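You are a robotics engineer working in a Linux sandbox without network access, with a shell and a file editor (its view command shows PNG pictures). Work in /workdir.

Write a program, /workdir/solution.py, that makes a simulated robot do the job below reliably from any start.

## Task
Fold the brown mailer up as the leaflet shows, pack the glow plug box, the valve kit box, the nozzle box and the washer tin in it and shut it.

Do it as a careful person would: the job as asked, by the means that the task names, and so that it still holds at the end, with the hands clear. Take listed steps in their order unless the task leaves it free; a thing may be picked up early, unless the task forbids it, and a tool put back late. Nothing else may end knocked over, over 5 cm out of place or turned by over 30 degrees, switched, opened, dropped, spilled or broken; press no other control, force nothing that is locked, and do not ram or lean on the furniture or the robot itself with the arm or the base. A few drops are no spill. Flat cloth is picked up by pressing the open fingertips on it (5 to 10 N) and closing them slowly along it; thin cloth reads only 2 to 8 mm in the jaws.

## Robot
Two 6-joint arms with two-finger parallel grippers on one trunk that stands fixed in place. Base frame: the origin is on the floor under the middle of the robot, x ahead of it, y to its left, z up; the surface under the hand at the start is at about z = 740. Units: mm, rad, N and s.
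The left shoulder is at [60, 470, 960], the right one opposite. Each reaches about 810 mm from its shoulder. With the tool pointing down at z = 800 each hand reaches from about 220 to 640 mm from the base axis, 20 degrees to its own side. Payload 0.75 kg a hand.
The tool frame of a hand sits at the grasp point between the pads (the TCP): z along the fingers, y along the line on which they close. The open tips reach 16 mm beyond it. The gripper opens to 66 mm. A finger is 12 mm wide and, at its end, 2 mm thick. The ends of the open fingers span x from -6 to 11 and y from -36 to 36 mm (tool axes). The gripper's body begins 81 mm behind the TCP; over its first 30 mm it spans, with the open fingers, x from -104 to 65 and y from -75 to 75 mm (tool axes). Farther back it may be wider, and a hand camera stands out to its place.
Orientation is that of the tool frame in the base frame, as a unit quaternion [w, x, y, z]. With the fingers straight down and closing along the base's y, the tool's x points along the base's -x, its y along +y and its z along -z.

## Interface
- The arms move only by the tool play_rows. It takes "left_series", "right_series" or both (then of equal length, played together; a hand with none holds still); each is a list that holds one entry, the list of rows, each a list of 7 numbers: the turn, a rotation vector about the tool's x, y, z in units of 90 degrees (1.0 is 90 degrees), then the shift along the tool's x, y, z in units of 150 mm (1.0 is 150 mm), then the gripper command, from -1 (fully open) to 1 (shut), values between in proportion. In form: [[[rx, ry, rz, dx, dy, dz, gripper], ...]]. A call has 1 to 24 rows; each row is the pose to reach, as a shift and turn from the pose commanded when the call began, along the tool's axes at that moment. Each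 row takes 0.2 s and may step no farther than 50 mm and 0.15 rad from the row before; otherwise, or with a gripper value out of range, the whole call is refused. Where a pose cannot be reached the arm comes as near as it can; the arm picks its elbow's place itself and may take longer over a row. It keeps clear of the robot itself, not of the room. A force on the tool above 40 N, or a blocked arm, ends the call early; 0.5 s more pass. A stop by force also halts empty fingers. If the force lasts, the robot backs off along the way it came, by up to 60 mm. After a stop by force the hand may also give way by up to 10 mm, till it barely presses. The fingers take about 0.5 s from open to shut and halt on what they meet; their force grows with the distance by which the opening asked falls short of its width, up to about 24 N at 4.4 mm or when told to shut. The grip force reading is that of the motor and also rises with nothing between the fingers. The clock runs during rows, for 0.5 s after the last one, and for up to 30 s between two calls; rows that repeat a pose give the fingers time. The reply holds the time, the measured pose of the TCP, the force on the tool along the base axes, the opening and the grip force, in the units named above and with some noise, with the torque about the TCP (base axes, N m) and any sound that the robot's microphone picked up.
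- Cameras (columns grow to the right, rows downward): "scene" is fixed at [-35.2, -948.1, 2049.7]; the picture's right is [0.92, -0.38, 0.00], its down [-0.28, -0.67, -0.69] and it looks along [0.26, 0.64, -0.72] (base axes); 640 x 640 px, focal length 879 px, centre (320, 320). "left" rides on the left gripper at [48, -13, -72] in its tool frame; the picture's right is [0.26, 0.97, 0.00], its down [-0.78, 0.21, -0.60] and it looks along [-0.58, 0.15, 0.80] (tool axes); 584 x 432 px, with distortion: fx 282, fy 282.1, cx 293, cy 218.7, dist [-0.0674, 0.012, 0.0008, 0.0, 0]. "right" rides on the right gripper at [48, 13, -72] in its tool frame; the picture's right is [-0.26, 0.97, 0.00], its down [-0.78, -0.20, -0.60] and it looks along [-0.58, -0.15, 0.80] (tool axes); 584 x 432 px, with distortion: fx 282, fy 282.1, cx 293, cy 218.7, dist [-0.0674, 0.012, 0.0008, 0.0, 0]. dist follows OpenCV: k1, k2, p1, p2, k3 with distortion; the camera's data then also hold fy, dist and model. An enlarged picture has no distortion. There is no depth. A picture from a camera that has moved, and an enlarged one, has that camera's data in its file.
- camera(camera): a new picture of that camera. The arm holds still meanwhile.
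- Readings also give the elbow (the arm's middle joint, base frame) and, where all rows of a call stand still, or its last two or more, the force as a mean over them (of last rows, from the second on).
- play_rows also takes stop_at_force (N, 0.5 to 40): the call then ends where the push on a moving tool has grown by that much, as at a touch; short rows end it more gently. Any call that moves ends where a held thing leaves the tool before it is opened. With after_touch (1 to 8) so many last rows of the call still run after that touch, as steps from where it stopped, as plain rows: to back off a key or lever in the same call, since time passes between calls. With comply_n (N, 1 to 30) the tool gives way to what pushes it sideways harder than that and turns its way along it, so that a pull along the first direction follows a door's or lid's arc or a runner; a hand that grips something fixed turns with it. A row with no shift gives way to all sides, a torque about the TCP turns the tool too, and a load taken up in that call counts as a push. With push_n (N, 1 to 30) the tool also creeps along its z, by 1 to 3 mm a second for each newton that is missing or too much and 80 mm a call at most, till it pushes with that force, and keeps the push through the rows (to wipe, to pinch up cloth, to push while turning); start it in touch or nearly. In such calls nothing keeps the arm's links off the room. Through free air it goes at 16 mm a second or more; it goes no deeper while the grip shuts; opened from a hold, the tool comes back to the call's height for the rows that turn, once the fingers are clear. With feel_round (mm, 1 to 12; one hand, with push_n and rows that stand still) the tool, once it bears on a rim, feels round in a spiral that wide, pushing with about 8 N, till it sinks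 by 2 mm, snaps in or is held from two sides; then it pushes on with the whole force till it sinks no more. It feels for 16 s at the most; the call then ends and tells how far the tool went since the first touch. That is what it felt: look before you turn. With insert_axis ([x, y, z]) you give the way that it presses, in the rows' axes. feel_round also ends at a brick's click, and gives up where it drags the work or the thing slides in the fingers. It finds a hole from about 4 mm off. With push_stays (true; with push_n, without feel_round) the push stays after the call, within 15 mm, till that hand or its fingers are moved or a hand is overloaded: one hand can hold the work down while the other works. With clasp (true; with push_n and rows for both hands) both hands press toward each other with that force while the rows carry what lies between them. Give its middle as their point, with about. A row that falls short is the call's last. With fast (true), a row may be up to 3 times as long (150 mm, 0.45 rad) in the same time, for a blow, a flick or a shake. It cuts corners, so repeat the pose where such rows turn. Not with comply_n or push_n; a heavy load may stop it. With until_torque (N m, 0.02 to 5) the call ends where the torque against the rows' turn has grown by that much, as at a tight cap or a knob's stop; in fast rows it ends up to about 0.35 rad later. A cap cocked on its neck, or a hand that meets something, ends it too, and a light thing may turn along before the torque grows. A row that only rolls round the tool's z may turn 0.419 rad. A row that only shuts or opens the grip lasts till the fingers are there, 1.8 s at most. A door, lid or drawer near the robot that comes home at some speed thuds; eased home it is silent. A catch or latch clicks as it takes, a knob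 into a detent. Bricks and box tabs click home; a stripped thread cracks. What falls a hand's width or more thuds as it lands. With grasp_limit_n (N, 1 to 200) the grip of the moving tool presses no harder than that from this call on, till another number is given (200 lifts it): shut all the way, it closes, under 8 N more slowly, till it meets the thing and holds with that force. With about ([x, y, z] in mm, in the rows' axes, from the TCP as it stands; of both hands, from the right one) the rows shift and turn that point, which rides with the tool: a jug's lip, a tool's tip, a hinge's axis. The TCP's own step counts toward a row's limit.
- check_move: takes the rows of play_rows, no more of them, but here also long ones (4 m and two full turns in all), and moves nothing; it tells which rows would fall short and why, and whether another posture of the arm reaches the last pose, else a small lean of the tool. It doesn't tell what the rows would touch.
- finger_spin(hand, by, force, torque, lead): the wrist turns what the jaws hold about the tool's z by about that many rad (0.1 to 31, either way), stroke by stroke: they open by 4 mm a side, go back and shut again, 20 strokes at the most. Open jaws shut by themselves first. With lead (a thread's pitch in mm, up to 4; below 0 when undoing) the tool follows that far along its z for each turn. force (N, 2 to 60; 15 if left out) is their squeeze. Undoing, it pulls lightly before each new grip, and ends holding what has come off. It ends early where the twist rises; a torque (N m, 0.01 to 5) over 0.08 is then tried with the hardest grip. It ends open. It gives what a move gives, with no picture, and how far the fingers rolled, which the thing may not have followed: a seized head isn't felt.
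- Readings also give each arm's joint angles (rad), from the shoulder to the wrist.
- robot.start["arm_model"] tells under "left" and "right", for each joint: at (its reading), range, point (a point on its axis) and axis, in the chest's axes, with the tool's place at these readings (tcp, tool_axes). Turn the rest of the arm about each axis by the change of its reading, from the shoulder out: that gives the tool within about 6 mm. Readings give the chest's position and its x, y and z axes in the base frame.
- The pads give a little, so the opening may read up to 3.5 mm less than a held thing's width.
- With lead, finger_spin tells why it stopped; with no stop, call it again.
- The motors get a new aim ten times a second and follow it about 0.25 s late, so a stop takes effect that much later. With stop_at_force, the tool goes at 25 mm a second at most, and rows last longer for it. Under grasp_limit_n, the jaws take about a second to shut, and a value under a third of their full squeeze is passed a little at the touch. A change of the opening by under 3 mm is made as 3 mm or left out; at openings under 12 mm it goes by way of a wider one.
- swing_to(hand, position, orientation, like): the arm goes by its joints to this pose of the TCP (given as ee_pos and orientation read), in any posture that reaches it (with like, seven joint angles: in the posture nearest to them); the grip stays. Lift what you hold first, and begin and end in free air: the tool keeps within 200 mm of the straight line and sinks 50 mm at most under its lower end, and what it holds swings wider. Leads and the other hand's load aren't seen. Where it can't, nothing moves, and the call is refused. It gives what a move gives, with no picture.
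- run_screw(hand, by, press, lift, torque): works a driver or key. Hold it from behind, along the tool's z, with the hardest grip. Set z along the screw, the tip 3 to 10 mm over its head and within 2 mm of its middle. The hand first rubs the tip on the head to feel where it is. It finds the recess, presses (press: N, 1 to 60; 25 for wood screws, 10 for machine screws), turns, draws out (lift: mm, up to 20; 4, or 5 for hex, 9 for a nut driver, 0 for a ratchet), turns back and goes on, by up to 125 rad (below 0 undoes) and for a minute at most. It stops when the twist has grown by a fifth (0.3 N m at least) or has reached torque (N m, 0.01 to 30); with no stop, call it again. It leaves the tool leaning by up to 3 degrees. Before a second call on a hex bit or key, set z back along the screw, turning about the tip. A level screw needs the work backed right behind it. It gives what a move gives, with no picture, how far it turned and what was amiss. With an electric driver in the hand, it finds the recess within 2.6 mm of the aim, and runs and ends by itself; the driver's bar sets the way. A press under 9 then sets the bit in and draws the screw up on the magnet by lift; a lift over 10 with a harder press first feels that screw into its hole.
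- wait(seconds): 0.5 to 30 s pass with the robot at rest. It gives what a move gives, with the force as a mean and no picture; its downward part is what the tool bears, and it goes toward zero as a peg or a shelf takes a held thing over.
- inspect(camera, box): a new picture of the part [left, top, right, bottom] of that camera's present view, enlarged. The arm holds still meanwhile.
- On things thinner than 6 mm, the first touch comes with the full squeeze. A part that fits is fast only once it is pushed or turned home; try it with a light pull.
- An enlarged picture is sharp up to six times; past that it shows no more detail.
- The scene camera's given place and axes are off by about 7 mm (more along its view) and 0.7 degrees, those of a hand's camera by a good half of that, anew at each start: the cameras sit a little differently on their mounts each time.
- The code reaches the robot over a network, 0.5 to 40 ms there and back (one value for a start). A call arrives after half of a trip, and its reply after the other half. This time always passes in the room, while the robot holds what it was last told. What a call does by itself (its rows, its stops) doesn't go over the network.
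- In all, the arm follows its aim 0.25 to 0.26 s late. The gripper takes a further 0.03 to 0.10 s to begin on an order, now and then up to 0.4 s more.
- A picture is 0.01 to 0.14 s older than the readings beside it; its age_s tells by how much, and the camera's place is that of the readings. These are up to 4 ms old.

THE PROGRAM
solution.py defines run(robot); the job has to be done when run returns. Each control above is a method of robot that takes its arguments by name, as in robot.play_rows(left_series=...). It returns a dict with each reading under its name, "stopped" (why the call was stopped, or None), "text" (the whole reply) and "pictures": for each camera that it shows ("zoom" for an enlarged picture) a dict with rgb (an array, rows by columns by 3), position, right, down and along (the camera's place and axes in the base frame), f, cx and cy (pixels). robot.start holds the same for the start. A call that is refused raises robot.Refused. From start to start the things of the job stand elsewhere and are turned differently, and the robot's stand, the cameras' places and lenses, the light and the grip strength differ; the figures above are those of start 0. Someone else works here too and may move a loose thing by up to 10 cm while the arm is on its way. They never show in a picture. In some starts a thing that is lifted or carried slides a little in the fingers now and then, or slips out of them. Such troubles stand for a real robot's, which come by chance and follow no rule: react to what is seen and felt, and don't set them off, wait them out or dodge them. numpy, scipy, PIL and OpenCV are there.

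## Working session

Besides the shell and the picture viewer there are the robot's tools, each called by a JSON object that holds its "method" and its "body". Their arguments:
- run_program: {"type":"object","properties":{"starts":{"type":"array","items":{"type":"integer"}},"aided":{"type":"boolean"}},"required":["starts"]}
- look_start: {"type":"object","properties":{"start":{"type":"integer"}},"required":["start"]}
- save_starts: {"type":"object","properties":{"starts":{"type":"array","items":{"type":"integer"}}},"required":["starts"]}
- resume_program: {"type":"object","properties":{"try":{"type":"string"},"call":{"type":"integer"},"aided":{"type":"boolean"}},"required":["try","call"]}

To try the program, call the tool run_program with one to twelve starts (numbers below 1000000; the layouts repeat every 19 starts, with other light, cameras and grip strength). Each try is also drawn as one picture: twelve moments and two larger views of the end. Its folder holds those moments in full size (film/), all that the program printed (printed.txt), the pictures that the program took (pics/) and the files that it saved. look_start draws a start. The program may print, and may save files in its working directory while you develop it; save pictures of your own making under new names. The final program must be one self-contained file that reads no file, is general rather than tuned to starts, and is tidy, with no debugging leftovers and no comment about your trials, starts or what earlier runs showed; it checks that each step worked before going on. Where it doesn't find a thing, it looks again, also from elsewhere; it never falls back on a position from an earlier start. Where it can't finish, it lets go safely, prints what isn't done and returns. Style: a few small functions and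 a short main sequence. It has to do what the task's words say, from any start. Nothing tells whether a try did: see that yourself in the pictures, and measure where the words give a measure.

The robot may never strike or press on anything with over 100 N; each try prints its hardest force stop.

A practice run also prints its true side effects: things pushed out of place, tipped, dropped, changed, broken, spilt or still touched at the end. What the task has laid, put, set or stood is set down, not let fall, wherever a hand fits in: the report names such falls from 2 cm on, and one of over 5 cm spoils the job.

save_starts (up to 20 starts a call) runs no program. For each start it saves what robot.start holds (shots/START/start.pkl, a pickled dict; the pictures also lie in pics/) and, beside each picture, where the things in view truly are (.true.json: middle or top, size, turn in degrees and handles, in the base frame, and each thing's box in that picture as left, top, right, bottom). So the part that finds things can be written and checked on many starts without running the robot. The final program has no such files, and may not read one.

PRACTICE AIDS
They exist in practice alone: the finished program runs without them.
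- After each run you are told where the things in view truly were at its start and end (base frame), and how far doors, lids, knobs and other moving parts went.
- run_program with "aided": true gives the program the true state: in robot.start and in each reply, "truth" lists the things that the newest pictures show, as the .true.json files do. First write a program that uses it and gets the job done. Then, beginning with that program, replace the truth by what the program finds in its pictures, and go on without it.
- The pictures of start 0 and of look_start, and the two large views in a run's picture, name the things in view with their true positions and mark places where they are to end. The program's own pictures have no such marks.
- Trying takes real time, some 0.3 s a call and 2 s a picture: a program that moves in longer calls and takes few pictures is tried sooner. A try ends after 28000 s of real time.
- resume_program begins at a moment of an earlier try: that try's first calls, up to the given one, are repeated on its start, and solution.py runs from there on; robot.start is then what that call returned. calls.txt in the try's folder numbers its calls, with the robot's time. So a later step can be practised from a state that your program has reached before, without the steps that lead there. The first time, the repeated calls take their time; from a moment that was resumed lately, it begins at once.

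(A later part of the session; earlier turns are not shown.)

{"method": "run_program", "body": {"starts": [110,111,112,113,114,115,117,118,119,120,123,125], "aided": true}}

```text
start 110: the program ran to its end; ended at 1492 s after 637 calls; force stops 0; side effects: none; picture: runs/107_start110/film.png
truly, at the start (base frame, mm): brown mailer middle [375.0, 359.0, 741.0], turned -67.0 degrees; glow plug box middle [571.0, 43.0, 762.0], turned -77.0 degrees; brown mailer inside top [379.0, 360.0, 743.0], turned -67.0 degrees; valve kit box middle [502.0, 61.0, 761.0], turned -77.0 degrees; nozzle box middle [387.0, 49.0, 762.0], turned -83.0 degrees; washer tin middle [450.0, -21.0, 761.0], turned -80.0 degrees; brown mailer back wall middle [451.0, 392.0, 741.0], turned to -0.0 degrees (shut 90.0, open 0.0); brown mailer left back ear middle [405.0, 495.0, 741.0], turned to 0.0 degrees (shut 90.0, open 0.0); brown mailer left outer wall middle [326.0, 471.0, 741.0], turned to -0.0 degrees (shut 90.0, open 0.0); brown mailer front wall middle [299.0, 326.0, 741.0], turned to 0.0 degrees (shut 90.0, open 0.0); brown mailer lid middle [526.0, 424.0, 741.0], turned to -0.0 degrees (shut 90.0, open 0.0); brown mailer right back ear middle [495.0, 287.0, 741.0], turned to 0.0 degrees (shut 90.0, open 0.0); brown mailer right outer wall middle [424.0, 246.0, 741.0], turned to -0.0 degrees (shut 90.0, open 0.0); brown mailer left wall top middle [314.0, 501.0, 741.0], turned to 0.0 degrees (shut 90.0, open 0.0); brown mailer left lid wing middle [486.0, 519.0, 741.0], turned to 0.0 degrees (shut 90.0, open 0.0); brown mailer left front ear middle [255.0, 430.0, 741.0], turned to -0.0 degrees (shut 90.0, open 0.0)
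truly, at the end (base frame, mm): brown mailer right wall top middle [336.0, 306.0, 800.0], turned to 82.8 degrees (shut 90.0, open 0.0); brown mailer right outer wall middle [335.0, 309.0, 771.0], turned to 89.6 degrees (shut 90.0, open 0.0); brown mailer right lid wing middle [339.0, 296.0, 776.0], turned to 94.6 degrees (shut 90.0, open 0.0); brown mailer right inner wall middle [338.0, 302.0, 772.0], turned to 96.5 degrees (shut 90.0, open 0.0); brown mailer lid middle [367.0, 221.0, 797.0], turned to 91.2 degrees (shut 90.0, open 0.0); brown mailer front wall middle [418.0, 240.0, 770.0], turned to 89.1 degrees (shut 90.0, open 0.0); brown mailer tuck flap middle [415.0, 239.0, 769.0], turned to 88.3 degrees (shut 90.0, open 0.0); brown mailer back wall middle [317.0, 203.0, 771.0], turned to 91.3 degrees (shut 90.0, open 0.0); orange t-shirt middle [274.0, 720.0, 783.0], its own corners (two of the hem, then the upper outer ends) [[159.0, 690.0, 749.0], [307.0, 745.0, 745.0], [208.0, 583.0, 756.0], [178.0, 778.0, 749.0]], the middle of its top edge [416.0, 684.0, 746.0], 14% lying open; brown mailer left wall top middle [398.0, 136.0, 799.0], turned to 93.6 degrees (shut 90.0, open 0.0); brown mailer left lid wing middle [395.0, 144.0, 776.0], turned to 90.0 degrees (shut 90.0, open 0.0); brown mailer left inner wall middle [397.0, 140.0, 771.0], turned to 85.7 degrees (shut 90.0, open 0.0); laundry tray middle [283.0, 714.0, 762.0], turned -75.0 degrees; brown mailer left outer wall middle [399.0, 133.0, 771.0], turned to 89.5 degrees (shut 90.0, open 0.0); blue cloth middle [478.0, -206.0, 758.0], its own corners [[586.0, -146.0, 751.0], [564.0, -232.0, 741.0], [381.0, -215.0, 741.0], [462.0, -117.0, 748.0]], 26% lying open
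truly, parts that move: brown mailer back wall turns from 90 (shut) to 0 (open) degrees: -0 at the start, -0.1 to 144.9 on the way, 91.3 at the end; brown mailer left back ear turns from 90 (shut) to 0 (open) degrees: 0 at the start, -23.3 to 151.5 on the way, 89.5 at the end; brown mailer left outer wall turns from 90 (shut) to 0 (open) degrees: -0 at the start, -0.3 to 91.7 on the way, 89.5 at the end; brown mailer front wall turns from 90 (shut) to 0 (open) degrees: 0 at the start, 0 to 143.2 on the way, 89.1 at the end; brown mailer lid turns from 90 (shut) to 0 (open) degrees: -0 at the start, -2.6 to 91.2 on the way, 91.2 at the end; brown mailer right back ear turns from 90 (shut) to 0 (open) degrees: 0 at the start, -20.3 to 160.5 on the way, 89.5 at the end; brown mailer right outer wall turns from 90 (shut) to 0 (open) degrees: -0 at the start, -2.6 to 90.6 on the way, 89.6 at the end; brown mailer left wall top turns from 90 (shut) to 0 (open) degrees: 0 at the start, -0.1 to 97.1 on the way, 93.6 at the end

start 111: the program ran to its end; ended at 135 s after 97 calls; force stops 4, the hardest at 47 N; side effects: none; picture: runs/107_start111/film.png
truly, at the start (base frame, mm): brown mailer middle [375.0, 136.0, 741.0], turned -88.0 degrees; glow plug box middle [531.0, -235.0, 762.0], turned -81.0 degrees; brown mailer inside top [379.0, 136.0, 743.0], turned -88.0 degrees; valve kit box middle [465.0, -211.0, 761.0], turned -81.0 degrees; nozzle box middle [348.0, -215.0, 762.0], turned -87.0 degrees; washer tin middle [406.0, -289.0, 761.0], turned -84.0 degrees; brown mailer front wall middle [292.0, 132.0, 741.0], turned to 0.0 degrees (shut 90.0, open 0.0); spares board middle [440.0, -244.0, 746.0], turned -84.0 degrees; brown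 mailer right front ear middle [298.0, 19.0, 741.0], turned to -0.0 degrees (shut 90.0, open 0.0); brown mailer right outer wall middle [380.0, 13.0, 741.0], turned to -0.0 degrees (shut 90.0, open 0.0); brown mailer back wall middle [458.0, 139.0, 741.0], turned to -0.0 degrees (shut 90.0, open 0.0); brown mailer right wall top middle [381.0, -19.0, 741.0], turned to 0.0 degrees (shut 90.0, open 0.0); brown mailer left front ear middle [289.0, 246.0, 741.0], turned to -0.0 degrees (shut 90.0, open 0.0); brown mailer right back ear middle [461.0, 25.0, 741.0], turned to 0.0 degrees (shut 90.0, open 0.0); brown mailer left outer wall middle [370.0, 258.0, 741.0], turned to -0.0 degrees (shut 90.0, open 0.0); brown mailer right inner wall middle [382.0, -51.0, 741.0], turned to 0.0 degrees (shut 90.0, open 0.0)
truly, at the end (base frame, mm): brown mailer middle [378.0, 138.0, 742.0], turned -87.0 degrees; glow plug box middle [531.0, -235.0, 762.0], turned -81.0 degrees; brown mailer inside top [382.0, 138.0, 743.0], turned -87.0 degrees; valve kit box middle [465.0, -211.0, 761.0], turned -81.0 degrees; nozzle box middle [348.0, -215.0, 762.0], turned -87.0 degrees; washer tin middle [406.0, -289.0, 761.0], turned -84.0 degrees; orange t-shirt middle [348.0, 515.0, 783.0], its own corners (two of the hem, then the upper outer ends) [[230.0, 507.0, 749.0], [386.0, 534.0, 745.0], [258.0, 393.0, 756.0], [265.0, 591.0, 749.0]], the middle of its top edge [481.0, 454.0, 746.0], 14% lying open; blue cloth middle [380.0, -432.0, 758.0], its own corners [[497.0, -393.0, 751.0], [459.0, -474.0, 741.0], [282.0, -423.0, 741.0], [380.0, -341.0, 748.0]], 26% lying open; laundry tray middle [356.0, 508.0, 762.0], turned -86.0 degrees; brown mailer left inner wall middle [369.0, 324.0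, 742.0], turned to -0.0 degrees (shut 90.0, open 0.0); brown mailer left wall top middle [371.0, 292.0, 742.0], turned to -0.0 degrees (shut 90.0, open 0.0); brown mailer left outer wall middle [372.0, 260.0, 742.0], turned to 0.0 degrees (shut 90.0, open 0.0); brown mailer left front ear middle [291.0, 247.0, 742.0], turned to 0.0 degrees (shut 90.0, open 0.0); spares board middle [440.0, -244.0, 746.0], turned -84.0 degrees; brown mailer left back ear middle [454.0, 255.0, 742.0], turned to 0.1 degrees (shut 90.0, open 0.0); brown mailer left lid wing middle [538.0, 248.0, 742.0], turned to 0.1 degrees (shut 90.0, open 0.0)
truly, parts that move: brown mailer front wall turns from 90 (shut) to 0 (open) degrees: 0 at the start, 0 to 0 on the way, 0 at the end; brown mailer right front ear turns from 90 (shut) to 0 (open) degrees: -0 at the start, -0 to -0 on the way, -0 at the end; brown mailer right outer wall turns from 90 (shut) to 0 (open) degrees: -0 at the start, -0 to -0 on the way, -0 at the end; brown mailer back wall turns from 90 (shut) to 0 (open) degrees: -0 at the start, -0 to 0.1 on the way, -0 at the end; brown mailer right wall top turns from 90 (shut) to 0 (open) degrees: 0 at the start, 0 to 0 on the way, 0 at the end; brown mailer left front ear turns from 90 (shut) to 0 (open) degrees: -0 at the start, -0 to -0 on the way, 0 at the end; brown mailer right back ear turns from 90 (shut) to 0 (open) degrees: 0 at the start, 0 to 0 on the way, 0 at the end; brown mailer left outer wall turns from 90 (shut) to 0 (open) degrees: -0 at the start, -0 to -0 on the way, 0 at the end
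Not done: lift an ear, lift the front wall, fold up the front wall, lift the back wall, fold up the back wall, fold the left side, fold the left wing, fold the right side, fold the right wing, find the things, pack the things, shut the lid. The reason: the left hand was stopped in row 2 (left hand): the force on the tool passed its limit at 44 N (the readings are from after the stop); the commanded pose is now the measured one.

start 112: the program ran to its end; ended at 1500 s after 644 calls; force stops 0; side effects: none; picture: runs/107_start112/film.png
truly, at the start (base frame, mm): brown mailer middle [371.0, 315.0, 741.0], turned -77.0 degrees; glow plug box middle [539.0, -18.0, 762.0], turned -86.0 degrees; brown mailer inside top [375.0, 315.0, 743.0], turned -77.0 degrees; valve kit box middle [475.0, 11.0, 761.0], turned -86.0 degrees; nozzle box middle [359.0, 18.0, 762.0], turned -92.0 degrees; washer tin middle [410.0, -62.0, 761.0], turned -89.0 degrees; brown mailer front wall middle [290.0, 297.0, 741.0], turned to 0.0 degrees (shut 90.0, open 0.0); brown mailer left front ear middle [267.0, 408.0, 741.0], turned to -0.0 degrees (shut 90.0, open 0.0); brown mailer left outer wall middle [345.0, 434.0, 741.0], turned to -0.0 degrees (shut 90.0, open 0.0); brown mailer back wall middle [452.0, 333.0, 741.0], turned to -0.0 degrees (shut 90.0, open 0.0); brown mailer right front ear middle [316.0, 186.0, 741.0], turned to -0.0 degrees (shut 90.0, open 0.0); brown mailer left wall top middle [338.0, 466.0, 741.0], turned to 0.0 degrees (shut 90.0, open 0.0); brown mailer right outer wall middle [398.0, 195.0, 741.0], turned to -0.0 degrees (shut 90.0, open 0.0); brown mailer left back ear middle [426.0, 443.0, 741.0], turned to 0.0 degrees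 (shut 90.0, open 0.0); brown mailer right back ear middle [476.0, 221.0, 741.0], turned to 0.0 degrees (shut 90.0, open 0.0); brown mailer left inner wall middle [331.0, 497.0, 741.0], turned to 0.0 degrees (shut 90.0, open 0.0)
truly, at the end (base frame, mm): brown mailer left wall top middle [339.0, 317.0, 799.0], turned to 94.2 degrees (shut 90.0, open 0.0); brown mailer left outer wall middle [338.0, 320.0, 771.0], turned to 89.5 degrees (shut 90.0, open 0.0); brown mailer left lid wing middle [342.0, 309.0, 776.0], turned to 90.8 degrees (shut 90.0, open 0.0); brown mailer left inner wall middle [340.0, 313.0, 771.0], turned to 85.1 degrees (shut 90.0, open 0.0); brown mailer lid middle [362.0, 229.0, 797.0], turned to 91.2 degrees (shut 90.0, open 0.0); brown mailer front wall middle [309.0, 216.0, 770.0], turned to 89.1 degrees (shut 90.0, open 0.0); brown mailer tuck flap middle [312.0, 216.0, 769.0], turned to 88.4 degrees (shut 90.0, open 0.0); brown mailer back wall middle [413.0, 243.0, 771.0], turned to 91.3 degrees (shut 90.0, open 0.0); orange t-shirt middle [330.0, 693.0, 783.0], its own corners (two of the hem, then the upper outer ends) [[212.0, 678.0, 749.0], [366.0, 715.0, 745.0], [247.0, 566.0, 756.0], [243.0, 764.0, 749.0]], the middle of its top edge [467.0, 640.0, 746.0], 14% lying open; blue cloth middle [416.0, -251.0, 758.0], its own corners [[530.0, -204.0, 751.0], [497.0, -288.0, 741.0], [318.0, -247.0, 741.0], [411.0, -160.0, 748.0]], 26% lying open; laundry tray middle [338.0, 686.0, 762.0], turned -83.0 degrees; brown mailer right wall top middle [384.0, 142.0, 800.0], turned to 81.7 degrees (shut 90.0, open 0.0); brown mailer right lid wing middle [382.0, 151.0, 776.0], turned to 92.7 degrees (shut 90.0, open 0.0); brown mailer right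 inner wall middle [383.0, 146.0, 772.0], turned to 97.5 degrees (shut 90.0, open 0.0); brown mailer right outer wall middle [385.0, 139.0, 771.0], turned to 89.6 degrees (shut 90.0, open 0.0)
truly, parts that move: brown mailer front wall turns from 90 (shut) to 0 (open) degrees: 0 at the start, 0 to 142.6 on the way, 89.1 at the end; brown mailer left front ear turns from 90 (shut) to 0 (open) degrees: -0 at the start, -13 to 158.4 on the way, 89.5 at the end; brown mailer left outer wall turns from 90 (shut) to 0 (open) degrees: -0 at the start, -6.2 to 91 on the way, 89.5 at the end; brown mailer back wall turns from 90 (shut) to 0 (open) degrees: -0 at the start, -0 to 140.5 on the way, 91.3 at the end; brown mailer right front ear turns from 90 (shut) to 0 (open) degrees: -0 at the start, -13 to 161.3 on the way, 89.5 at the end; brown mailer left wall top turns from 90 (shut) to 0 (open) degrees: 0 at the start, 0 to 95 on the way, 94.2 at the end; brown mailer right outer wall turns from 90 (shut) to 0 (open) degrees: -0 at the start, -0.3 to 90.6 on the way, 89.6 at the end; brown mailer left back ear turns from 90 (shut) to 0 (open) degrees: 0 at the start, -11.5 to 156.3 on the way, 89.5 at the end

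start 113: the program ran to its end; ended at 1576 s after 670 calls; force stops 0; side effects: none; picture: runs/107_start113/film.png
truly, at the start (base frame, mm): brown mailer middle [373.0, 259.0, 741.0], turned -74.0 degrees; glow plug box middle [544.0, -84.0, 762.0], turned -84.0 degrees; brown mailer inside top [376.0, 260.0, 743.0], turned -74.0 degrees; valve kit box middle [479.0, -58.0, 761.0], turned -84.0 degrees; nozzle box middle [363.0, -57.0, 762.0], turned -90.0 degrees; washer tin middle [417.0, -133.0, 761.0], turned -87.0 degrees; brown mailer right outer wall middle [406.0, 141.0, 741.0], turned to -0.0 degrees (shut 90.0, open 0.0); brown mailer right front ear middle [325.0, 127.0, 741.0], turned to -0.0 degrees (shut 90.0, open 0.0); brown mailer front wall middle [293.0, 236.0, 741.0], turned to 0.0 degrees (shut 90.0, open 0.0); brown mailer right wall top middle [414.0, 110.0, 741.0], turned to 0.0 degrees (shut 90.0, open 0.0); spares board middle [453.0, -89.0, 746.0], turned -87.0 degrees; brown mailer right back ear middle [482.0, 171.0, 741.0], turned to 0.0 degrees (shut 90.0, open 0.0); brown mailer back wall middle [453.0, 281.0, 741.0], turned to -0.0 degrees (shut 90.0, open 0.0); brown mailer right inner wall middle [423.0, 79.0, 741.0], turned to 0.0 degrees (shut 90.0, open 0.0); brown mailer right lid wing middle [559.0, 204.0, 741.0], turned to 0.0 degrees (shut 90.0, open 0.0); brown mailer left outer wall middle [339.0, 377.0, 741.0], turned to -0.0 degrees (shut 90.0, open 0.0)
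truly, at the end (base frame, mm): brown mailer middle [387.0, 248.0, 741.0], turned 108.0 degrees; brown mailer right wall top middle [359.0, 334.0, 800.0], turned to 82.7 degrees (shut 90.0, open 0.0); brown mailer right outer wall middle [358.0, 337.0, 771.0], turned to 89.6 degrees (shut 90.0, open 0.0); brown mailer right lid wing middle [362.0, 325.0, 776.0], turned to 93.7 degrees (shut 90.0, open 0.0); brown mailer right inner wall middle [360.0, 330.0, 772.0], turned to 96.5 degrees (shut 90.0, open 0.0); orange t-shirt middle [322.0, 631.0, 783.0], its own corners (two of the hem, then the upper outer ends) [[204.0, 614.0, 749.0], [358.0, 653.0, 745.0], [241.0, 503.0, 756.0], [233.0, 700.0, 749.0]], the middle of its top edge [459.0, 580.0, 746.0], 14% lying open; brown mailer lid middle [387.0, 248.0, 797.0], turned to 91.2 degrees (shut 90.0, open 0.0); blue cloth middle [423.0, -311.0, 758.0], its own corners [[537.0, -263.0, 751.0], [506.0, -347.0, 741.0], [326.0, -309.0, 741.0], [417.0, -221.0, 748.0]], 26% lying open; laundry tray middle [330.0, 625.0, 762.0], turned -81.0 degrees; brown mailer back wall middle [337.0, 231.0, 771.0], turned to 91.3 degrees (shut 90.0, open 0.0); brown mailer front wall middle [439.0, 265.0, 770.0], turned to 89.1 degrees (shut 90.0, open 0.0); brown mailer tuck flap middle [436.0, 264.0, 769.0], turned to 88.4 degrees (shut 90.0, open 0.0); brown mailer left wall top middle [416.0, 162.0, 799.0], turned to 94.0 degrees (shut 90.0, open 0.0); brown mailer left lid wing middle [412.0, 170.0, 776.0], turned to 90.0 degrees (shut 90.0, open 0.0); brown mailer left inner wall middle [414.0, 166.0, 771.0], turned to 85.3 degrees (shut 90.0, open 0.0); brown mailer left outer wall middle [417.0, 159.0, 771.0], turned to 89.5 degrees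 (shut 90.0, open 0.0)
truly, parts that move: brown mailer right outer wall turns from 90 (shut) to 0 (open) degrees: -0 at the start, -0.8 to 90.5 on the way, 89.6 at the end; brown mailer right front ear turns from 90 (shut) to 0 (open) degrees: -0 at the start, -16.4 to 160.3 on the way, 89.5 at the end; brown mailer front wall turns from 90 (shut) to 0 (open) degrees: 0 at the start, 0 to 143.8 on the way, 89.1 at the end; brown mailer right wall top turns from 90 (shut) to 0 (open) degrees: 0 at the start, -1.4 to 98.2 on the way, 82.7 at the end; brown mailer right back ear turns from 90 (shut) to 0 (open) degrees: 0 at the start, -16.5 to 158 on the way, 89.5 at the end; brown mailer back wall turns from 90 (shut) to 0 (open) degrees: -0 at the start, -0 to 143.5 on the way, 91.3 at the end; brown mailer right inner wall turns from 90 (shut) to 0 (open) degrees: 0 at the start, 0 to 100.4 on the way, 96.5 at the end; brown mailer right lid wing turns from 90 (shut) to 0 (open) degrees: 0 at the start, -0.1 to 168.5 on the way, 93.7 at the end

start 114: the program ran to its end; ended at 1488 s after 656 calls; force stops 0; side effects: none; picture: runs/107_start114/film.png
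truly, at the start (base frame, mm): brown mailer middle [368.0, 226.0, 741.0], turned -86.0 degrees; glow plug box middle [544.0, -131.0, 762.0], turned -83.0 degrees; brown mailer inside top [372.0, 227.0, 743.0], turned -86.0 degrees; valve kit box middle [478.0, -105.0, 761.0], turned -83.0 degrees; nozzle box middle [362.0, -106.0, 762.0], turned -89.0 degrees; washer tin middle [418.0, -182.0, 761.0], turned -86.0 degrees; brown mailer right outer wall middle [376.0, 104.0, 741.0], turned to -0.0 degrees (shut 90.0, open 0.0); brown mailer right back ear middle [456.0, 118.0, 741.0], turned to 0.0 degrees (shut 90.0, open 0.0); brown mailer back wall middle [451.0, 232.0, 741.0], turned to -0.0 degrees (shut 90.0, open 0.0); brown mailer right wall top middle [378.0, 72.0, 741.0], turned to 0.0 degrees (shut 90.0, open 0.0); brown mailer right front ear middle [294.0, 108.0, 741.0], turned to -0.0 degrees (shut 90.0, open 0.0); brown mailer front wall middle [285.0, 221.0, 741.0], turned to 0.0 degrees (shut 90.0, open 0.0); brown mailer right inner wall middle [380.0, 40.0, 741.0], turned to 0.0 degrees (shut 90.0, open 0.0); brown mailer right lid wing middle [539.0, 134.0, 741.0], turned to 0.0 degrees (shut 90.0, open 0.0); brown mailer lid middle [532.0, 237.0, 741.0], turned to -0.0 degrees (shut 90.0, open 0.0); brown mailer left outer wall middle [360.0, 349.0, 741.0], turned to -0.0 degrees (shut 90.0, open 0.0)
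truly, at the end (base frame, mm): brown mailer left wall top middle [365.0, 271.0, 799.0], turned to 94.8 degrees (shut 90.0, open 0.0); orange t-shirt middle [367.0, 603.0, 783.0], its own corners (two of the hem, then the upper outer ends) [[249.0, 595.0, 749.0], [405.0, 622.0, 745.0], [277.0, 481.0, 756.0], [284.0, 678.0, 749.0]], the middle of its top edge [500.0, 541.0, 746.0], 14% lying open; blue cloth middle [396.0, -345.0, 758.0], its own corners [[513.0, -305.0, 751.0], [475.0, -386.0, 741.0], [299.0, -335.0, 741.0], [396.0, -254.0, 748.0]], 26% lying open; brown mailer left outer wall middle [365.0, 274.0, 771.0], turned to 89.5 degrees (shut 90.0, open 0.0); brown mailer left lid wing middle [368.0, 264.0, 776.0], turned to 89.4 degrees (shut 90.0, open 0.0); brown mailer left inner wall middle [367.0, 267.0, 770.0], turned to 84.5 degrees (shut 90.0, open 0.0); laundry tray middle [375.0, 595.0, 762.0], turned -86.0 degrees; brown mailer lid middle [392.0, 185.0, 797.0], turned to 91.2 degrees (shut 90.0, open 0.0); brown mailer back wall middle [443.0, 200.0, 771.0], turned to 91.3 degrees (shut 90.0, open 0.0); brown mailer front wall middle [340.0, 169.0, 770.0], turned to 89.1 degrees (shut 90.0, open 0.0); brown mailer tuck flap middle [342.0, 170.0, 769.0], turned to 88.4 degrees (shut 90.0, open 0.0); brown mailer right wall top middle [418.0, 98.0, 800.0], turned to 82.0 degrees (shut 90.0, open 0.0); spares board middle [452.0, -137.0, 746.0], turned -86.0 degrees; brown mailer right inner wall middle [417.0, 102.0, 772.0], turned to 97.3 degrees (shut 90.0, open 0.0); brown mailer right outer wall middle [419.0, 95.0, 771.0], turned to 89.6 degrees (shut 90.0, open 0.0)
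truly, parts that move: brown mailer right outer wall turns from 90 (shut) to 0 (open) degrees: -0 at the start, -4.6 to 90.6 on the way, 89.6 at the end; brown mailer right back ear turns from 90 (shut) to 0 (open) degrees: 0 at the start, -7.8 to 157.3 on the way, 89.5 at the end; brown mailer back wall turns from 90 (shut) to 0 (open) degrees: -0 at the start, -0 to 139.9 on the way, 91.3 at the end; brown mailer right wall top turns from 90 (shut) to 0 (open) degrees: 0 at the start, -0.3 to 98.4 on the way, 82 at the end; brown mailer right front ear turns from 90 (shut) to 0 (open) degrees: -0 at the start, -9.4 to 159.2 on the way, 89.5 at the end; brown mailer front wall turns from 90 (shut) to 0 (open) degrees: 0 at the start, 0 to 140.9 on the way, 89.1 at the end; brown mailer right inner wall turns from 90 (shut) to 0 (open) degrees: 0 at the start, 0 to 108.9 on the way, 97.3 at the end; brown mailer right lid wing turns from 90 (shut) to 0 (open) degrees: 0 at the start, -0.1 to 167.5 on the way, 93.8 at the end

start 115: the program ran to its end; ended at 1790 s after 785 calls; force stops 0; side effects: none; picture: runs/107_start115/film.png
truly, at the start (base frame, mm): brown mailer middle [397.0, 155.0, 741.0], turned -64.0 degrees; glow plug box middle [515.0, -230.0, 762.0], turned -93.0 degrees; brown mailer inside top [400.0, 157.0, 743.0], turned -64.0 degrees; valve kit box middle [454.0, -193.0, 761.0], turned -93.0 degrees; nozzle box middle [340.0, -173.0, 762.0], turned -99.0 degrees; washer tin middle [381.0, -258.0, 761.0], turned -96.0 degrees; spares board middle [423.0, -220.0, 746.0], turned -96.0 degrees; brown mailer front wall middle [322.0, 119.0, 741.0], turned to 0.0 degrees (shut 90.0, open 0.0); brown mailer right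 front ear middle [374.0, 17.0, 741.0], turned to -0.0 degrees (shut 90.0, open 0.0); brown mailer left front ear middle [273.0, 221.0, 741.0], turned to -0.0 degrees (shut 90.0, open 0.0); brown mailer right outer wall middle [451.0, 46.0, 741.0], turned to -0.0 degrees (shut 90.0, open 0.0); brown mailer left outer wall middle [342.0, 265.0, 741.0], turned to -0.0 degrees (shut 90.0, open 0.0); brown mailer right wall top middle [465.0, 17.0, 741.0], turned to 0.0 degrees (shut 90.0, open 0.0); brown mailer back wall middle [471.0, 192.0, 741.0], turned to -0.0 degrees (shut 90.0, open 0.0); brown mailer left wall top middle [328.0, 294.0, 741.0], turned to 0.0 degrees (shut 90.0, open 0.0); brown mailer right inner wall middle [480.0, -12.0, 741.0], turned to 0.0 degrees (shut 90.0, open 0.0)
truly, at the end (base frame, mm): brown mailer middle [359.0, 167.0, 742.0], turned -73.0 degrees; blue cloth middle [363.0, -409.0, 758.0], its own corners [[484.0, -383.0, 751.0], [438.0, -460.0, 741.0], [268.0, -389.0, 741.0], [374.0, -319.0, 748.0]], 26% lying open; brown mailer left wall top middle [333.0, 254.0, 799.0], turned to 94.9 degrees (shut 90.0, open 0.0); orange t-shirt middle [440.0, 536.0, 783.0], its own corners (two of the hem, then the upper outer ends) [[321.0, 541.0, 749.0], [479.0, 550.0, 745.0], [336.0, 424.0, 756.0], [366.0, 620.0, 749.0]], the middle of its top edge [565.0, 459.0, 746.0], 14% lying open; brown mailer left outer wall middle [332.0, 257.0, 771.0], turned to 89.5 degrees (shut 90.0, open 0.0); brown mailer left lid wing middle [335.0, 247.0, 776.0], turned to 89.0 degrees (shut 90.0, open 0.0); brown mailer left inner wall middle [334.0, 250.0, 770.0], turned to 84.4 degrees (shut 90.0, open 0.0); brown mailer left back ear middle [361.0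, 262.0, 769.0], turned to 89.5 degrees (shut 90.0, open 0.0); laundry tray middle [446.0, 528.0, 762.0], turned -92.0 degrees; brown mailer lid middle [359.0, 168.0, 797.0], turned to 91.2 degrees (shut 90.0, open 0.0); brown mailer back wall middle [410.0, 183.0, 771.0], turned to 91.3 degrees (shut 90.0, open 0.0); brown mailer front wall middle [307.0, 152.0, 770.0], turned to 89.1 degrees (shut 90.0, open 0.0); brown mailer tuck flap middle [309.0, 153.0, 769.0], turned to 88.4 degrees (shut 90.0, open 0.0); spares board middle [423.0, -220.0, 746.0], turned -96.0 degrees; brown mailer right wall top middle [385.0, 81.0, 800.0], turned to 84.1 degrees (shut 90.0, open 0.0); brown mailer right lid wing middle [382.0, 91.0, 776.0], turned to 95.2 degrees (shut 90.0, open 0.0)
truly, parts that move: brown mailer front wall turns from 90 (shut) to 0 (open) degrees: 0 at the start, 0 to 137.5 on the way, 89.1 at the end; brown mailer right front ear turns from 90 (shut) to 0 (open) degrees: -0 at the start, -3.8 to 161.1 on the way, 89.5 at the end; brown mailer left front ear turns from 90 (shut) to 0 (open) degrees: -0 at the start, -3.8 to 156.1 on the way, 89.5 at the end; brown mailer right outer wall turns from 90 (shut) to 0 (open) degrees: -0 at the start, -3.3 to 90.6 on the way, 89.5 at the end; brown mailer left outer wall turns from 90 (shut) to 0 (open) degrees: -0 at the start, -0.1 to 90.5 on the way, 89.5 at the end; brown mailer right wall top turns from 90 (shut) to 0 (open) degrees: 0 at the start, -0.3 to 98.5 on the way, 84.1 at the end; brown mailer back wall turns from 90 (shut) to 0 (open) degrees: -0 at the start, -0 to 141.7 on the way, 91.3 at the end; brown mailer left wall top turns from 90 (shut) to 0 (open) degrees: 0 at the start, 0 to 95.2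 on the way, 94.9 at the end

start 117: the program ran to its end; ended at 1771 s after 779 calls; force stops 0; side effects: none; picture: runs/107_start117/film.png
truly, at the start (base frame, mm): brown mailer middle [403.0, 209.0, 741.0], turned -68.0 degrees; glow plug box middle [603.0, -98.0, 762.0], turned -75.0 degrees; brown mailer inside top [407.0, 211.0, 743.0], turned -68.0 degrees; valve kit box middle [534.0, -82.0, 761.0], turned -75.0 degrees; nozzle box middle [419.0, -99.0, 762.0], turned -81.0 degrees; washer tin middle [485.0, -167.0, 761.0], turned -78.0 degrees; brown mailer front wall middle [327.0, 178.0, 741.0], turned to 0.0 degrees (shut 90.0, open 0.0); brown mailer right front ear middle [370.0, 73.0, 741.0], turned to -0.0 degrees (shut 90.0, open 0.0); brown mailer right outer wall middle [449.0, 96.0, 741.0], turned to -0.0 degrees (shut 90.0, open 0.0); brown mailer right wall top middle [461.0, 66.0, 741.0], turned to 0.0 degrees (shut 90.0, open 0.0); brown mailer back wall middle [481.0, 240.0, 741.0], turned to -0.0 degrees (shut 90.0, open 0.0); brown mailer right back ear middle [522.0, 134.0, 741.0], turned to 0.0 degrees (shut 90.0, open 0.0); brown mailer right inner wall middle [473.0, 36.0, 741.0], turned to 0.0 degrees (shut 90.0, open 0.0); brown mailer left front ear middle [285.0, 284.0, 741.0], turned to -0.0 degrees (shut 90.0, open 0.0); brown mailer left outer wall middle [358.0, 323.0, 741.0], turned to -0.0 degrees (shut 90.0, open 0.0); spares board middle [513.0, -118.0, 746.0], turned -78.0 degrees
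truly, at the end (base frame, mm): orange t-shirt middle [341.0, 589.0, 783.0], its own corners (two of the hem, then the upper outer ends) [[225.0, 563.0, 749.0], [376.0, 613.0, 745.0], [270.0, 454.0, 756.0], [248.0, 651.0, 749.0]], the middle of its top edge [482.0, 547.0, 746.0], 14% lying open; brown mailer right wall top middle [340.0, 270.0, 800.0], turned to 82.1 degrees (shut 90.0, open 0.0); brown mailer right outer wall middle [339.0, 273.0, 771.0], turned to 89.6 degrees (shut 90.0, open 0.0); brown mailer right inner wall middle [341.0, 267.0, 772.0], turned to 97.1 degrees (shut 90.0, open 0.0); laundry tray middle [350.0, 583.0, 762.0], turned -77.0 degrees; blue cloth middle [510.0, -344.0, 758.0], its own corners [[621.0, -288.0, 751.0], [595.0, -374.0, 741.0], [413.0, -349.0, 741.0], [497.0, -254.0, 748.0]], 26% lying open; brown mailer lid middle [368.0, 185.0, 797.0], turned to 91.2 degrees (shut 90.0, open 0.0); brown mailer front wall middle [420.0, 202.0, 770.0], turned to 89.1 degrees (shut 90.0, open 0.0); brown mailer tuck flap middle [417.0, 201.0, 769.0], turned to 88.4 degrees (shut 90.0, open 0.0); brown mailer back wall middle [318.0, 168.0, 771.0], turned to 91.3 degrees (shut 90.0, open 0.0); brown mailer left wall top middle [398.0, 99.0, 799.0], turned to 94.2 degrees (shut 90.0, open 0.0); brown mailer left lid wing middle [394.0, 107.0, 776.0], turned to 90.0 degrees (shut 90.0, open 0.0); brown mailer left inner wall middle [396.0, 103.0, 771.0], turned to 85.0 degrees (shut 90.0, open 0.0)
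truly, parts that move: brown mailer front wall turns from 90 (shut) to 0 (open) degrees: 0 at the start, 0 to 145.2 on the way, 89.1 at the end; brown mailer right front ear turns from 90 (shut) to 0 (open) degrees: -0 at the start, -19.9 to 164.6 on the way, 89.5 at the end; brown mailer right outer wall turns from 90 (shut) to 0 (open) degrees: -0 at the start, -4.7 to 90.5 on the way, 89.6 at the end; brown mailer right wall top turns from 90 (shut) to 0 (open) degrees: 0 at the start, -5.7 to 97.9 on the way, 82.1 at the end; brown mailer back wall turns from 90 (shut) to 0 (open) degrees: -0 at the start, -0.1 to 142.1 on the way, 91.3 at the end; brown mailer right back ear turns from 90 (shut) to 0 (open) degrees: 0 at the start, -12.6 to 157.7 on the way, 89.5 at the end; brown mailer right inner wall turns from 90 (shut) to 0 (open) degrees: 0 at the start, 0 to 108.4 on the way, 97.1 at the end; brown mailer left front ear turns from 90 (shut) to 0 (open) degrees: -0 at the start, -19.9 to 152.2 on the way, 89.5 at the end

start 118: the program ran to its end; ended at 1437 s after 620 calls; force stops 0; side effects: none; picture: runs/107_start118/film.png
truly, at the start (base frame, mm): brown mailer middle [379.0, 329.0, 741.0], turned -66.0 degrees; glow plug box middle [573.0, -12.0, 762.0], turned -74.0 degrees; brown mailer inside top [382.0, 330.0, 743.0], turned -66.0 degrees; valve kit box middle [504.0, 3.0, 761.0], turned -74.0 degrees; nozzle box middle [389.0, -14.0, 762.0], turned -80.0 degrees; washer tin middle [455.0, -81.0, 761.0], turned -77.0 degrees; brown mailer back wall middle [455.0, 362.0, 741.0], turned to -0.0 degrees (shut 90.0, open 0.0); spares board middle [483.0, -32.0, 746.0], turned -77.0 degrees; brown mailer left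 outer wall middle [329.0, 441.0, 741.0], turned to -0.0 degrees (shut 90.0, open 0.0); brown mailer front wall middle [303.0, 295.0, 741.0], turned to 0.0 degrees (shut 90.0, open 0.0); brown mailer left back ear middle [408.0, 466.0, 741.0], turned to 0.0 degrees (shut 90.0, open 0.0); brown mailer left wall top middle [316.0, 470.0, 741.0], turned to 0.0 degrees (shut 90.0, open 0.0); brown mailer left front ear middle [258.0, 400.0, 741.0], turned to -0.0 degrees (shut 90.0, open 0.0); brown mailer lid middle [529.0, 395.0, 741.0], turned to -0.0 degrees (shut 90.0, open 0.0); brown mailer right outer wall middle [428.0, 217.0, 741.0], turned to -0.0 degrees (shut 90.0, open 0.0); brown mailer right back ear middle [499.0, 258.0, 741.0], turned to 0.0 degrees (shut 90.0, open 0.0)
truly, at the end (base frame, mm): brown mailer right wall top middle [338.0, 371.0, 800.0], turned to 83.3 degrees (shut 90.0, open 0.0); brown mailer right lid wing middle [340.0, 362.0, 776.0], turned to 93.7 degrees (shut 90.0, open 0.0); brown mailer right outer wall middle [337.0, 374.0, 771.0], turned to 89.6 degrees (shut 90.0, open 0.0); brown mailer right inner wall middle [339.0, 367.0, 772.0], turned to 95.9 degrees (shut 90.0, open 0.0); brown mailer lid middle [361.0, 284.0, 797.0], turned to 91.2 degrees (shut 90.0, open 0.0); brown mailer back wall middle [310.0, 270.0, 771.0], turned to 91.3 degrees (shut 90.0, open 0.0); brown mailer front wall middle [414.0, 298.0, 770.0], turned to 89.1 degrees (shut 90.0, open 0.0); brown mailer tuck flap middle [411.0, 297.0, 769.0], turned to 88.4 degrees (shut 90.0, open 0.0); brown mailer left wall top middle [385.0, 197.0, 799.0], turned to 94.9 degrees (shut 90.0, open 0.0); orange t-shirt middle [291.0, 701.0, 783.0], its own corners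 (two of the hem, then the upper outer ends) [[175.0, 677.0, 749.0], [326.0, 725.0, 745.0], [218.0, 568.0, 756.0], [199.0, 765.0, 749.0]], the middle of its top edge [432.0, 657.0, 746.0], 14% lying open; brown mailer left inner wall middle [384.0, 201.0, 770.0], turned to 84.4 degrees (shut 90.0, open 0.0); brown mailer left outer wall middle [386.0, 194.0, 771.0], turned to 89.5 degrees (shut 90.0, open 0.0); blue cloth middle [446.0, -234.0, 758.0], its own corners [[558.0, -180.0, 751.0], [531.0, -265.0, 741.0], [349.0, -238.0, 741.0], [435.0, -144.0, 748.0]], 26% lying open; laundry tray middle [300.0, 695.0, 762.0], turned -78.0 degrees
truly, parts that move: brown mailer back wall turns from 90 (shut) to 0 (open) degrees: -0 at the start, -0.2 to 140.8 on the way, 91.3 at the end; brown mailer left outer wall turns from 90 (shut) to 0 (open) degrees: -0 at the start, -0 to 90.5 on the way, 89.5 at the end; brown mailer front wall turns from 90 (shut) to 0 (open) degrees: 0 at the start, 0 to 143.3 on the way, 89.1 at the end; brown mailer left back ear turns from 90 (shut) to 0 (open) degrees: 0 at the start, -12.4 to 154.9 on the way, 89.5 at the end; brown mailer left wall top turns from 90 (shut) to 0 (open) degrees: 0 at the start, -0.2 to 95.1 on the way, 94.9 at the end; brown mailer left front ear turns from 90 (shut) to 0 (open) degrees: -0 at the start, -14.5 to 154.6 on the way, 89.5 at the end; brown mailer lid turns from 90 (shut) to 0 (open) degrees: -0 at the start, -3.4 to 91.2 on the way, 91.2 at the end; brown mailer right outer wall turns from 90 (shut) to 0 (open) degrees: -0 at the start, -2.4 to 90.6 on the way, 89.6 at the end

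start 119: the program ran to its end; ended at 1745 s after 737 calls; force stops 0; side effects: none; picture: runs/107_start119/film.png
truly, at the start (base frame, mm): brown mailer middle [372.0, 10.0, 741.0], turned -89.0 degrees; glow plug box middle [288.0, -296.0, 762.0], turned 87.0 degrees; brown mailer inside top [376.0, 10.0, 743.0], turned -89.0 degrees; valve kit box middle [348.0, -333.0, 761.0], turned 87.0 degrees; nozzle box middle [462.0, -354.0, 762.0], turned 81.0 degrees; washer tin middle [422.0, -269.0, 761.0], turned 84.0 degrees; brown mailer front wall middle [290.0, 8.0, 741.0], turned to 0.0 degrees (shut 90.0, open 0.0); spares board middle [379.0, -306.0, 746.0], turned 84.0 degrees; brown mailer left front ear middle [289.0, 122.0, 741.0], turned to -0.0 degrees (shut 90.0, open 0.0); brown mailer right front ear middle [293.0, -105.0, 741.0], turned to -0.0 degrees (shut 90.0, open 0.0); brown mailer left outer wall middle [370.0, 132.0, 741.0], turned to -0.0 degrees (shut 90.0, open 0.0); brown mailer right outer wall middle [375.0, -113.0, 741.0], turned to -0.0 degrees (shut 90.0, open 0.0); blue cloth middle [291.0, -491.0, 758.0], its own corners [[414.0, -477.0, 751.0], [360.0, -548.0, 741.0], [197.0, -462.0, 741.0], [310.0, -402.0, 748.0]], 26% lying open; brown mailer back wall middle [456.0, 11.0, 741.0], turned to -0.0 degrees (shut 90.0, open 0.0); brown mailer right inner wall middle [376.0, -177.0, 741.0], turned to 0.0 degrees (shut 90.0, open 0.0); brown mailer left wall top middle [370.0, 165.0, 741.0], turned to 0.0 degrees (shut 90.0, open 0.0)
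truly, at the end (base frame, mm): brown mailer middle [365.0, 137.0, 741.0], turned 111.0 degrees; blue cloth middle [291.0, -491.0, 758.0], its own corners [[414.0, -477.0, 751.0], [360.0, -548.0, 741.0], [197.0, -462.0, 741.0], [310.0, -402.0, 748.0]], 26% lying open; orange t-shirt middle [455.0, 445.0, 783.0], its own corners (two of the hem, then the upper outer ends) [[337.0, 460.0, 749.0], [496.0, 456.0, 745.0], [343.0, 343.0, 756.0], [389.0, 535.0, 749.0]], the middle of its top edge [574.0, 357.0, 746.0], 14% lying open; spares board middle [379.0, -306.0, 746.0], turned 84.0 degrees; brown mailer right wall top middle [333.0, 221.0, 800.0], turned to 83.0 degrees (shut 90.0, open 0.0); laundry tray middle [461.0, 436.0, 762.0], turned -97.0 degrees; brown mailer right outer wall middle [331.0, 224.0, 771.0], turned to 89.6 degrees (shut 90.0, open 0.0); brown mailer right inner wall middle [334.0, 217.0, 772.0], turned to 96.2 degrees (shut 90.0, open 0.0); brown mailer right lid wing middle [335.0, 212.0, 776.0], turned to 94.1 degrees (shut 90.0, open 0.0); yellow peg middle [561.0, -439.0, 746.0], turned -3.0 degrees; red peg middle [568.0, -390.0, 746.0], turned -12.0 degrees; brown mailer lid middle [364.0, 137.0, 797.0], turned to 91.2 degrees (shut 90.0, open 0.0); brown mailer front wall middle [415.0, 156.0, 770.0], turned to 89.1 degrees (shut 90.0, open 0.0); brown mailer back wall middle [315.0, 118.0, 771.0], turned to 91.3 degrees (shut 90.0, open 0.0)
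truly, parts that move: brown mailer front wall turns from 90 (shut) to 0 (open) degrees: 0 at the start, 0 to 137.5 on the way, 89.1 at the end; brown mailer left front ear turns from 90 (shut) to 0 (open) degrees: -0 at the start, -3.8 to 151.6 on the way, 89.5 at the end; brown mailer right front ear turns from 90 (shut) to 0 (open) degrees: -0 at the start, -3.8 to 160.6 on the way, 89.5 at the end; brown mailer left outer wall turns from 90 (shut) to 0 (open) degrees: -0 at the start, -7.1 to 90.5 on the way, 89.6 at the end; brown mailer right outer wall turns from 90 (shut) to 0 (open) degrees: -0 at the start, -1.4 to 90.5 on the way, 89.6 at the end; brown mailer back wall turns from 90 (shut) to 0 (open) degrees: -0 at the start, -0 to 137.8 on the way, 91.3 at the end; brown mailer right inner wall turns from 90 (shut) to 0 (open) degrees: 0 at the start, 0 to 100.7 on the way, 96.2 at the end; brown mailer left wall top turns from 90 (shut) to 0 (open) degrees: 0 at the start, 0 to 95.1 on the way, 94.7 at the end

start 120: the program ran to its end; ended at 1540 s after 659 calls; force stops 0; side effects: none; picture: runs/107_start120/film.png
truly, at the start (base frame, mm): brown mailer middle [377.0, 210.0, 741.0], turned -71.0 degrees; glow plug box middle [332.0, -144.0, 762.0], turned 107.0 degrees; brown mailer inside top [381.0, 211.0, 743.0], turned -71.0 degrees; valve kit box middle [402.0, -158.0, 761.0], turned 107.0 degrees; nozzle box middle [516.0, -138.0, 762.0], turned 101.0 degrees; washer tin middle [449.0, -72.0, 761.0], turned 104.0 degrees; spares board middle [422.0, -122.0, 746.0], turned 104.0 degrees; brown mailer front wall middle [299.0, 182.0, 741.0], turned to 0.0 degrees (shut 90.0, open 0.0); brown mailer right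 outer wall middle [417.0, 94.0, 741.0], turned to -0.0 degrees (shut 90.0, open 0.0); brown mailer back wall middle [456.0, 237.0, 741.0], turned to -0.0 degrees (shut 90.0, open 0.0); brown mailer right front ear middle [337.0, 75.0, 741.0], turned to -0.0 degrees (shut 90.0, open 0.0); blue cloth middle [396.0, -353.0, 758.0], its own corners [[512.0, -309.0, 751.0], [477.0, -391.0, 741.0], [298.0, -347.0, 741.0], [393.0, -262.0, 748.0]], 26% lying open; brown mailer right wall top middle [428.0, 63.0, 741.0], turned to 0.0 degrees (shut 90.0, open 0.0); brown mailer right back ear middle [491.0, 129.0, 741.0], turned to 0.0 degrees (shut 90.0, open 0.0); brown mailer left outer wall middle [337.0, 325.0, 741.0], turned to -0.0 degrees (shut 90.0, open 0.0); brown mailer right inner wall middle [438.0, 33.0, 741.0], turned to 0.0 degrees (shut 90.0, open 0.0)
truly, at the end (base frame, mm): brown mailer right wall top middle [336.0, 302.0, 800.0], turned to 80.8 degrees (shut 90.0, open 0.0); orange t-shirt middle [329.0, 593.0, 783.0], its own corners (two of the hem, then the upper outer ends) [[211.0, 580.0, 749.0], [366.0, 613.0, 745.0], [244.0, 467.0, 756.0], [243.0, 665.0, 749.0]], the middle of its top edge [465.0, 536.0, 746.0], 14% lying open; brown mailer right outer wall middle [336.0, 305.0, 771.0], turned to 89.6 degrees (shut 90.0, open 0.0); brown mailer right lid wing middle [338.0, 292.0, 776.0], turned to 94.0 degrees (shut 90.0, open 0.0); brown mailer right inner wall middle [337.0, 298.0, 772.0], turned to 98.4 degrees (shut 90.0, open 0.0); blue cloth middle [396.0, -353.0, 758.0], its own corners [[512.0, -309.0, 751.0], [477.0, -391.0, 741.0], [298.0, -347.0, 741.0], [393.0, -262.0, 748.0]], 26% lying open; laundry tray middle [337.0, 586.0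, 762.0], turned -84.0 degrees; brown mailer lid middle [358.0, 214.0, 797.0], turned to 91.2 degrees (shut 90.0, open 0.0); brown mailer back wall middle [306.0, 201.0, 771.0], turned to 91.3 degrees (shut 90.0, open 0.0); brown mailer front wall middle [411.0, 227.0, 770.0], turned to 89.1 degrees (shut 90.0, open 0.0); brown mailer tuck flap middle [408.0, 226.0, 769.0], turned to 88.4 degrees (shut 90.0, open 0.0); brown mailer left wall top middle [379.0, 126.0, 799.0], turned to 94.9 degrees (shut 90.0, open 0.0); brown mailer left lid wing middle [377.0, 134.0, 776.0], turned to 90.4 degrees (shut 90.0, open 0.0); brown mailer left inner wall middle [379.0, 130.0, 770.0], turned to 84.4 degrees (shut 90.0, open 0.0); brown mailer left outer wall middle [380.0, 123.0, 771.0], turned to 89.5 degrees (shut 90.0, open 0.0); spares board middle [422.0, -122.0, 746.0], turned 104.0 degrees
truly, parts that move: brown mailer front wall turns from 90 (shut) to 0 (open) degrees: 0 at the start, 0 to 144.7 on the way, 89.1 at the end; brown mailer right outer wall turns from 90 (shut) to 0 (open) degrees: -0 at the start, -0.8 to 90.6 on the way, 89.6 at the end; brown mailer back wall turns from 90 (shut) to 0 (open) degrees: -0 at the start, -0.2 to 142.1 on the way, 91.3 at the end; brown mailer right front ear turns from 90 (shut) to 0 (open) degrees: -0 at the start, -18.7 to 163.6 on the way, 89.5 at the end; brown mailer right wall top turns from 90 (shut) to 0 (open) degrees: 0 at the start, -1.4 to 96.9 on the way, 80.8 at the end; brown mailer right back ear turns from 90 (shut) to 0 (open) degrees: 0 at the start, -12.6 to 159.9 on the way, 89.5 at the end; brown mailer left outer wall turns from 90 (shut) to 0 (open) degrees: -0 at the start, -11.5 to 90.5 on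 the way, 89.5 at the end; brown mailer right inner wall turns from 90 (shut) to 0 (open) degrees: 0 at the start, 0 to 100.2 on the way, 98.4 at the end

start 123: the program ran to its end; ended at 1518 s after 650 calls; force stops 0; side effects: none; picture: runs/107_start123/film.png
truly, at the start (base frame, mm): brown mailer middle [388.0, 231.0, 741.0], turned -92.0 degrees; glow plug box middle [576.0, -107.0, 762.0], turned -83.0 degrees; brown mailer inside top [392.0, 231.0, 743.0], turned -92.0 degrees; valve kit box middle [510.0, -81.0, 761.0], turned -83.0 degrees; nozzle box middle [394.0, -82.0, 762.0], turned -89.0 degrees; washer tin middle [449.0, -158.0, 761.0], turned -86.0 degrees; brown mailer front wall middle [306.0, 235.0, 741.0], turned to 0.0 degrees (shut 90.0, open 0.0); brown mailer right outer wall middle [383.0, 109.0, 741.0], turned to -0.0 degrees (shut 90.0, open 0.0); brown mailer back wall middle [472.0, 228.0, 741.0], turned to -0.0 degrees (shut 90.0, open 0.0); brown mailer right front ear middle [302.0, 121.0, 741.0], turned to -0.0 degrees (shut 90.0, open 0.0); brown mailer right wall top middle [382.0, 77.0, 741.0], turned to 0.0 degrees (shut 90.0, open 0.0); brown mailer right back ear middle [465.0, 114.0, 741.0], turned to 0.0 degrees (shut 90.0, open 0.0); brown mailer left outer wall middle [394.0, 354.0, 741.0], turned to -0.0 degrees (shut 90.0, open 0.0); brown mailer left front ear middle [312.0, 348.0, 741.0], turned to -0.0 degrees (shut 90.0, open 0.0); brown mailer right inner wall middle [381.0, 45.0, 741.0], turned to 0.0 degrees (shut 90.0, open 0.0); brown mailer left back ear middle [475.0, 341.0, 741.0], turned to 0.0 degrees (shut 90.0, open 0.0)
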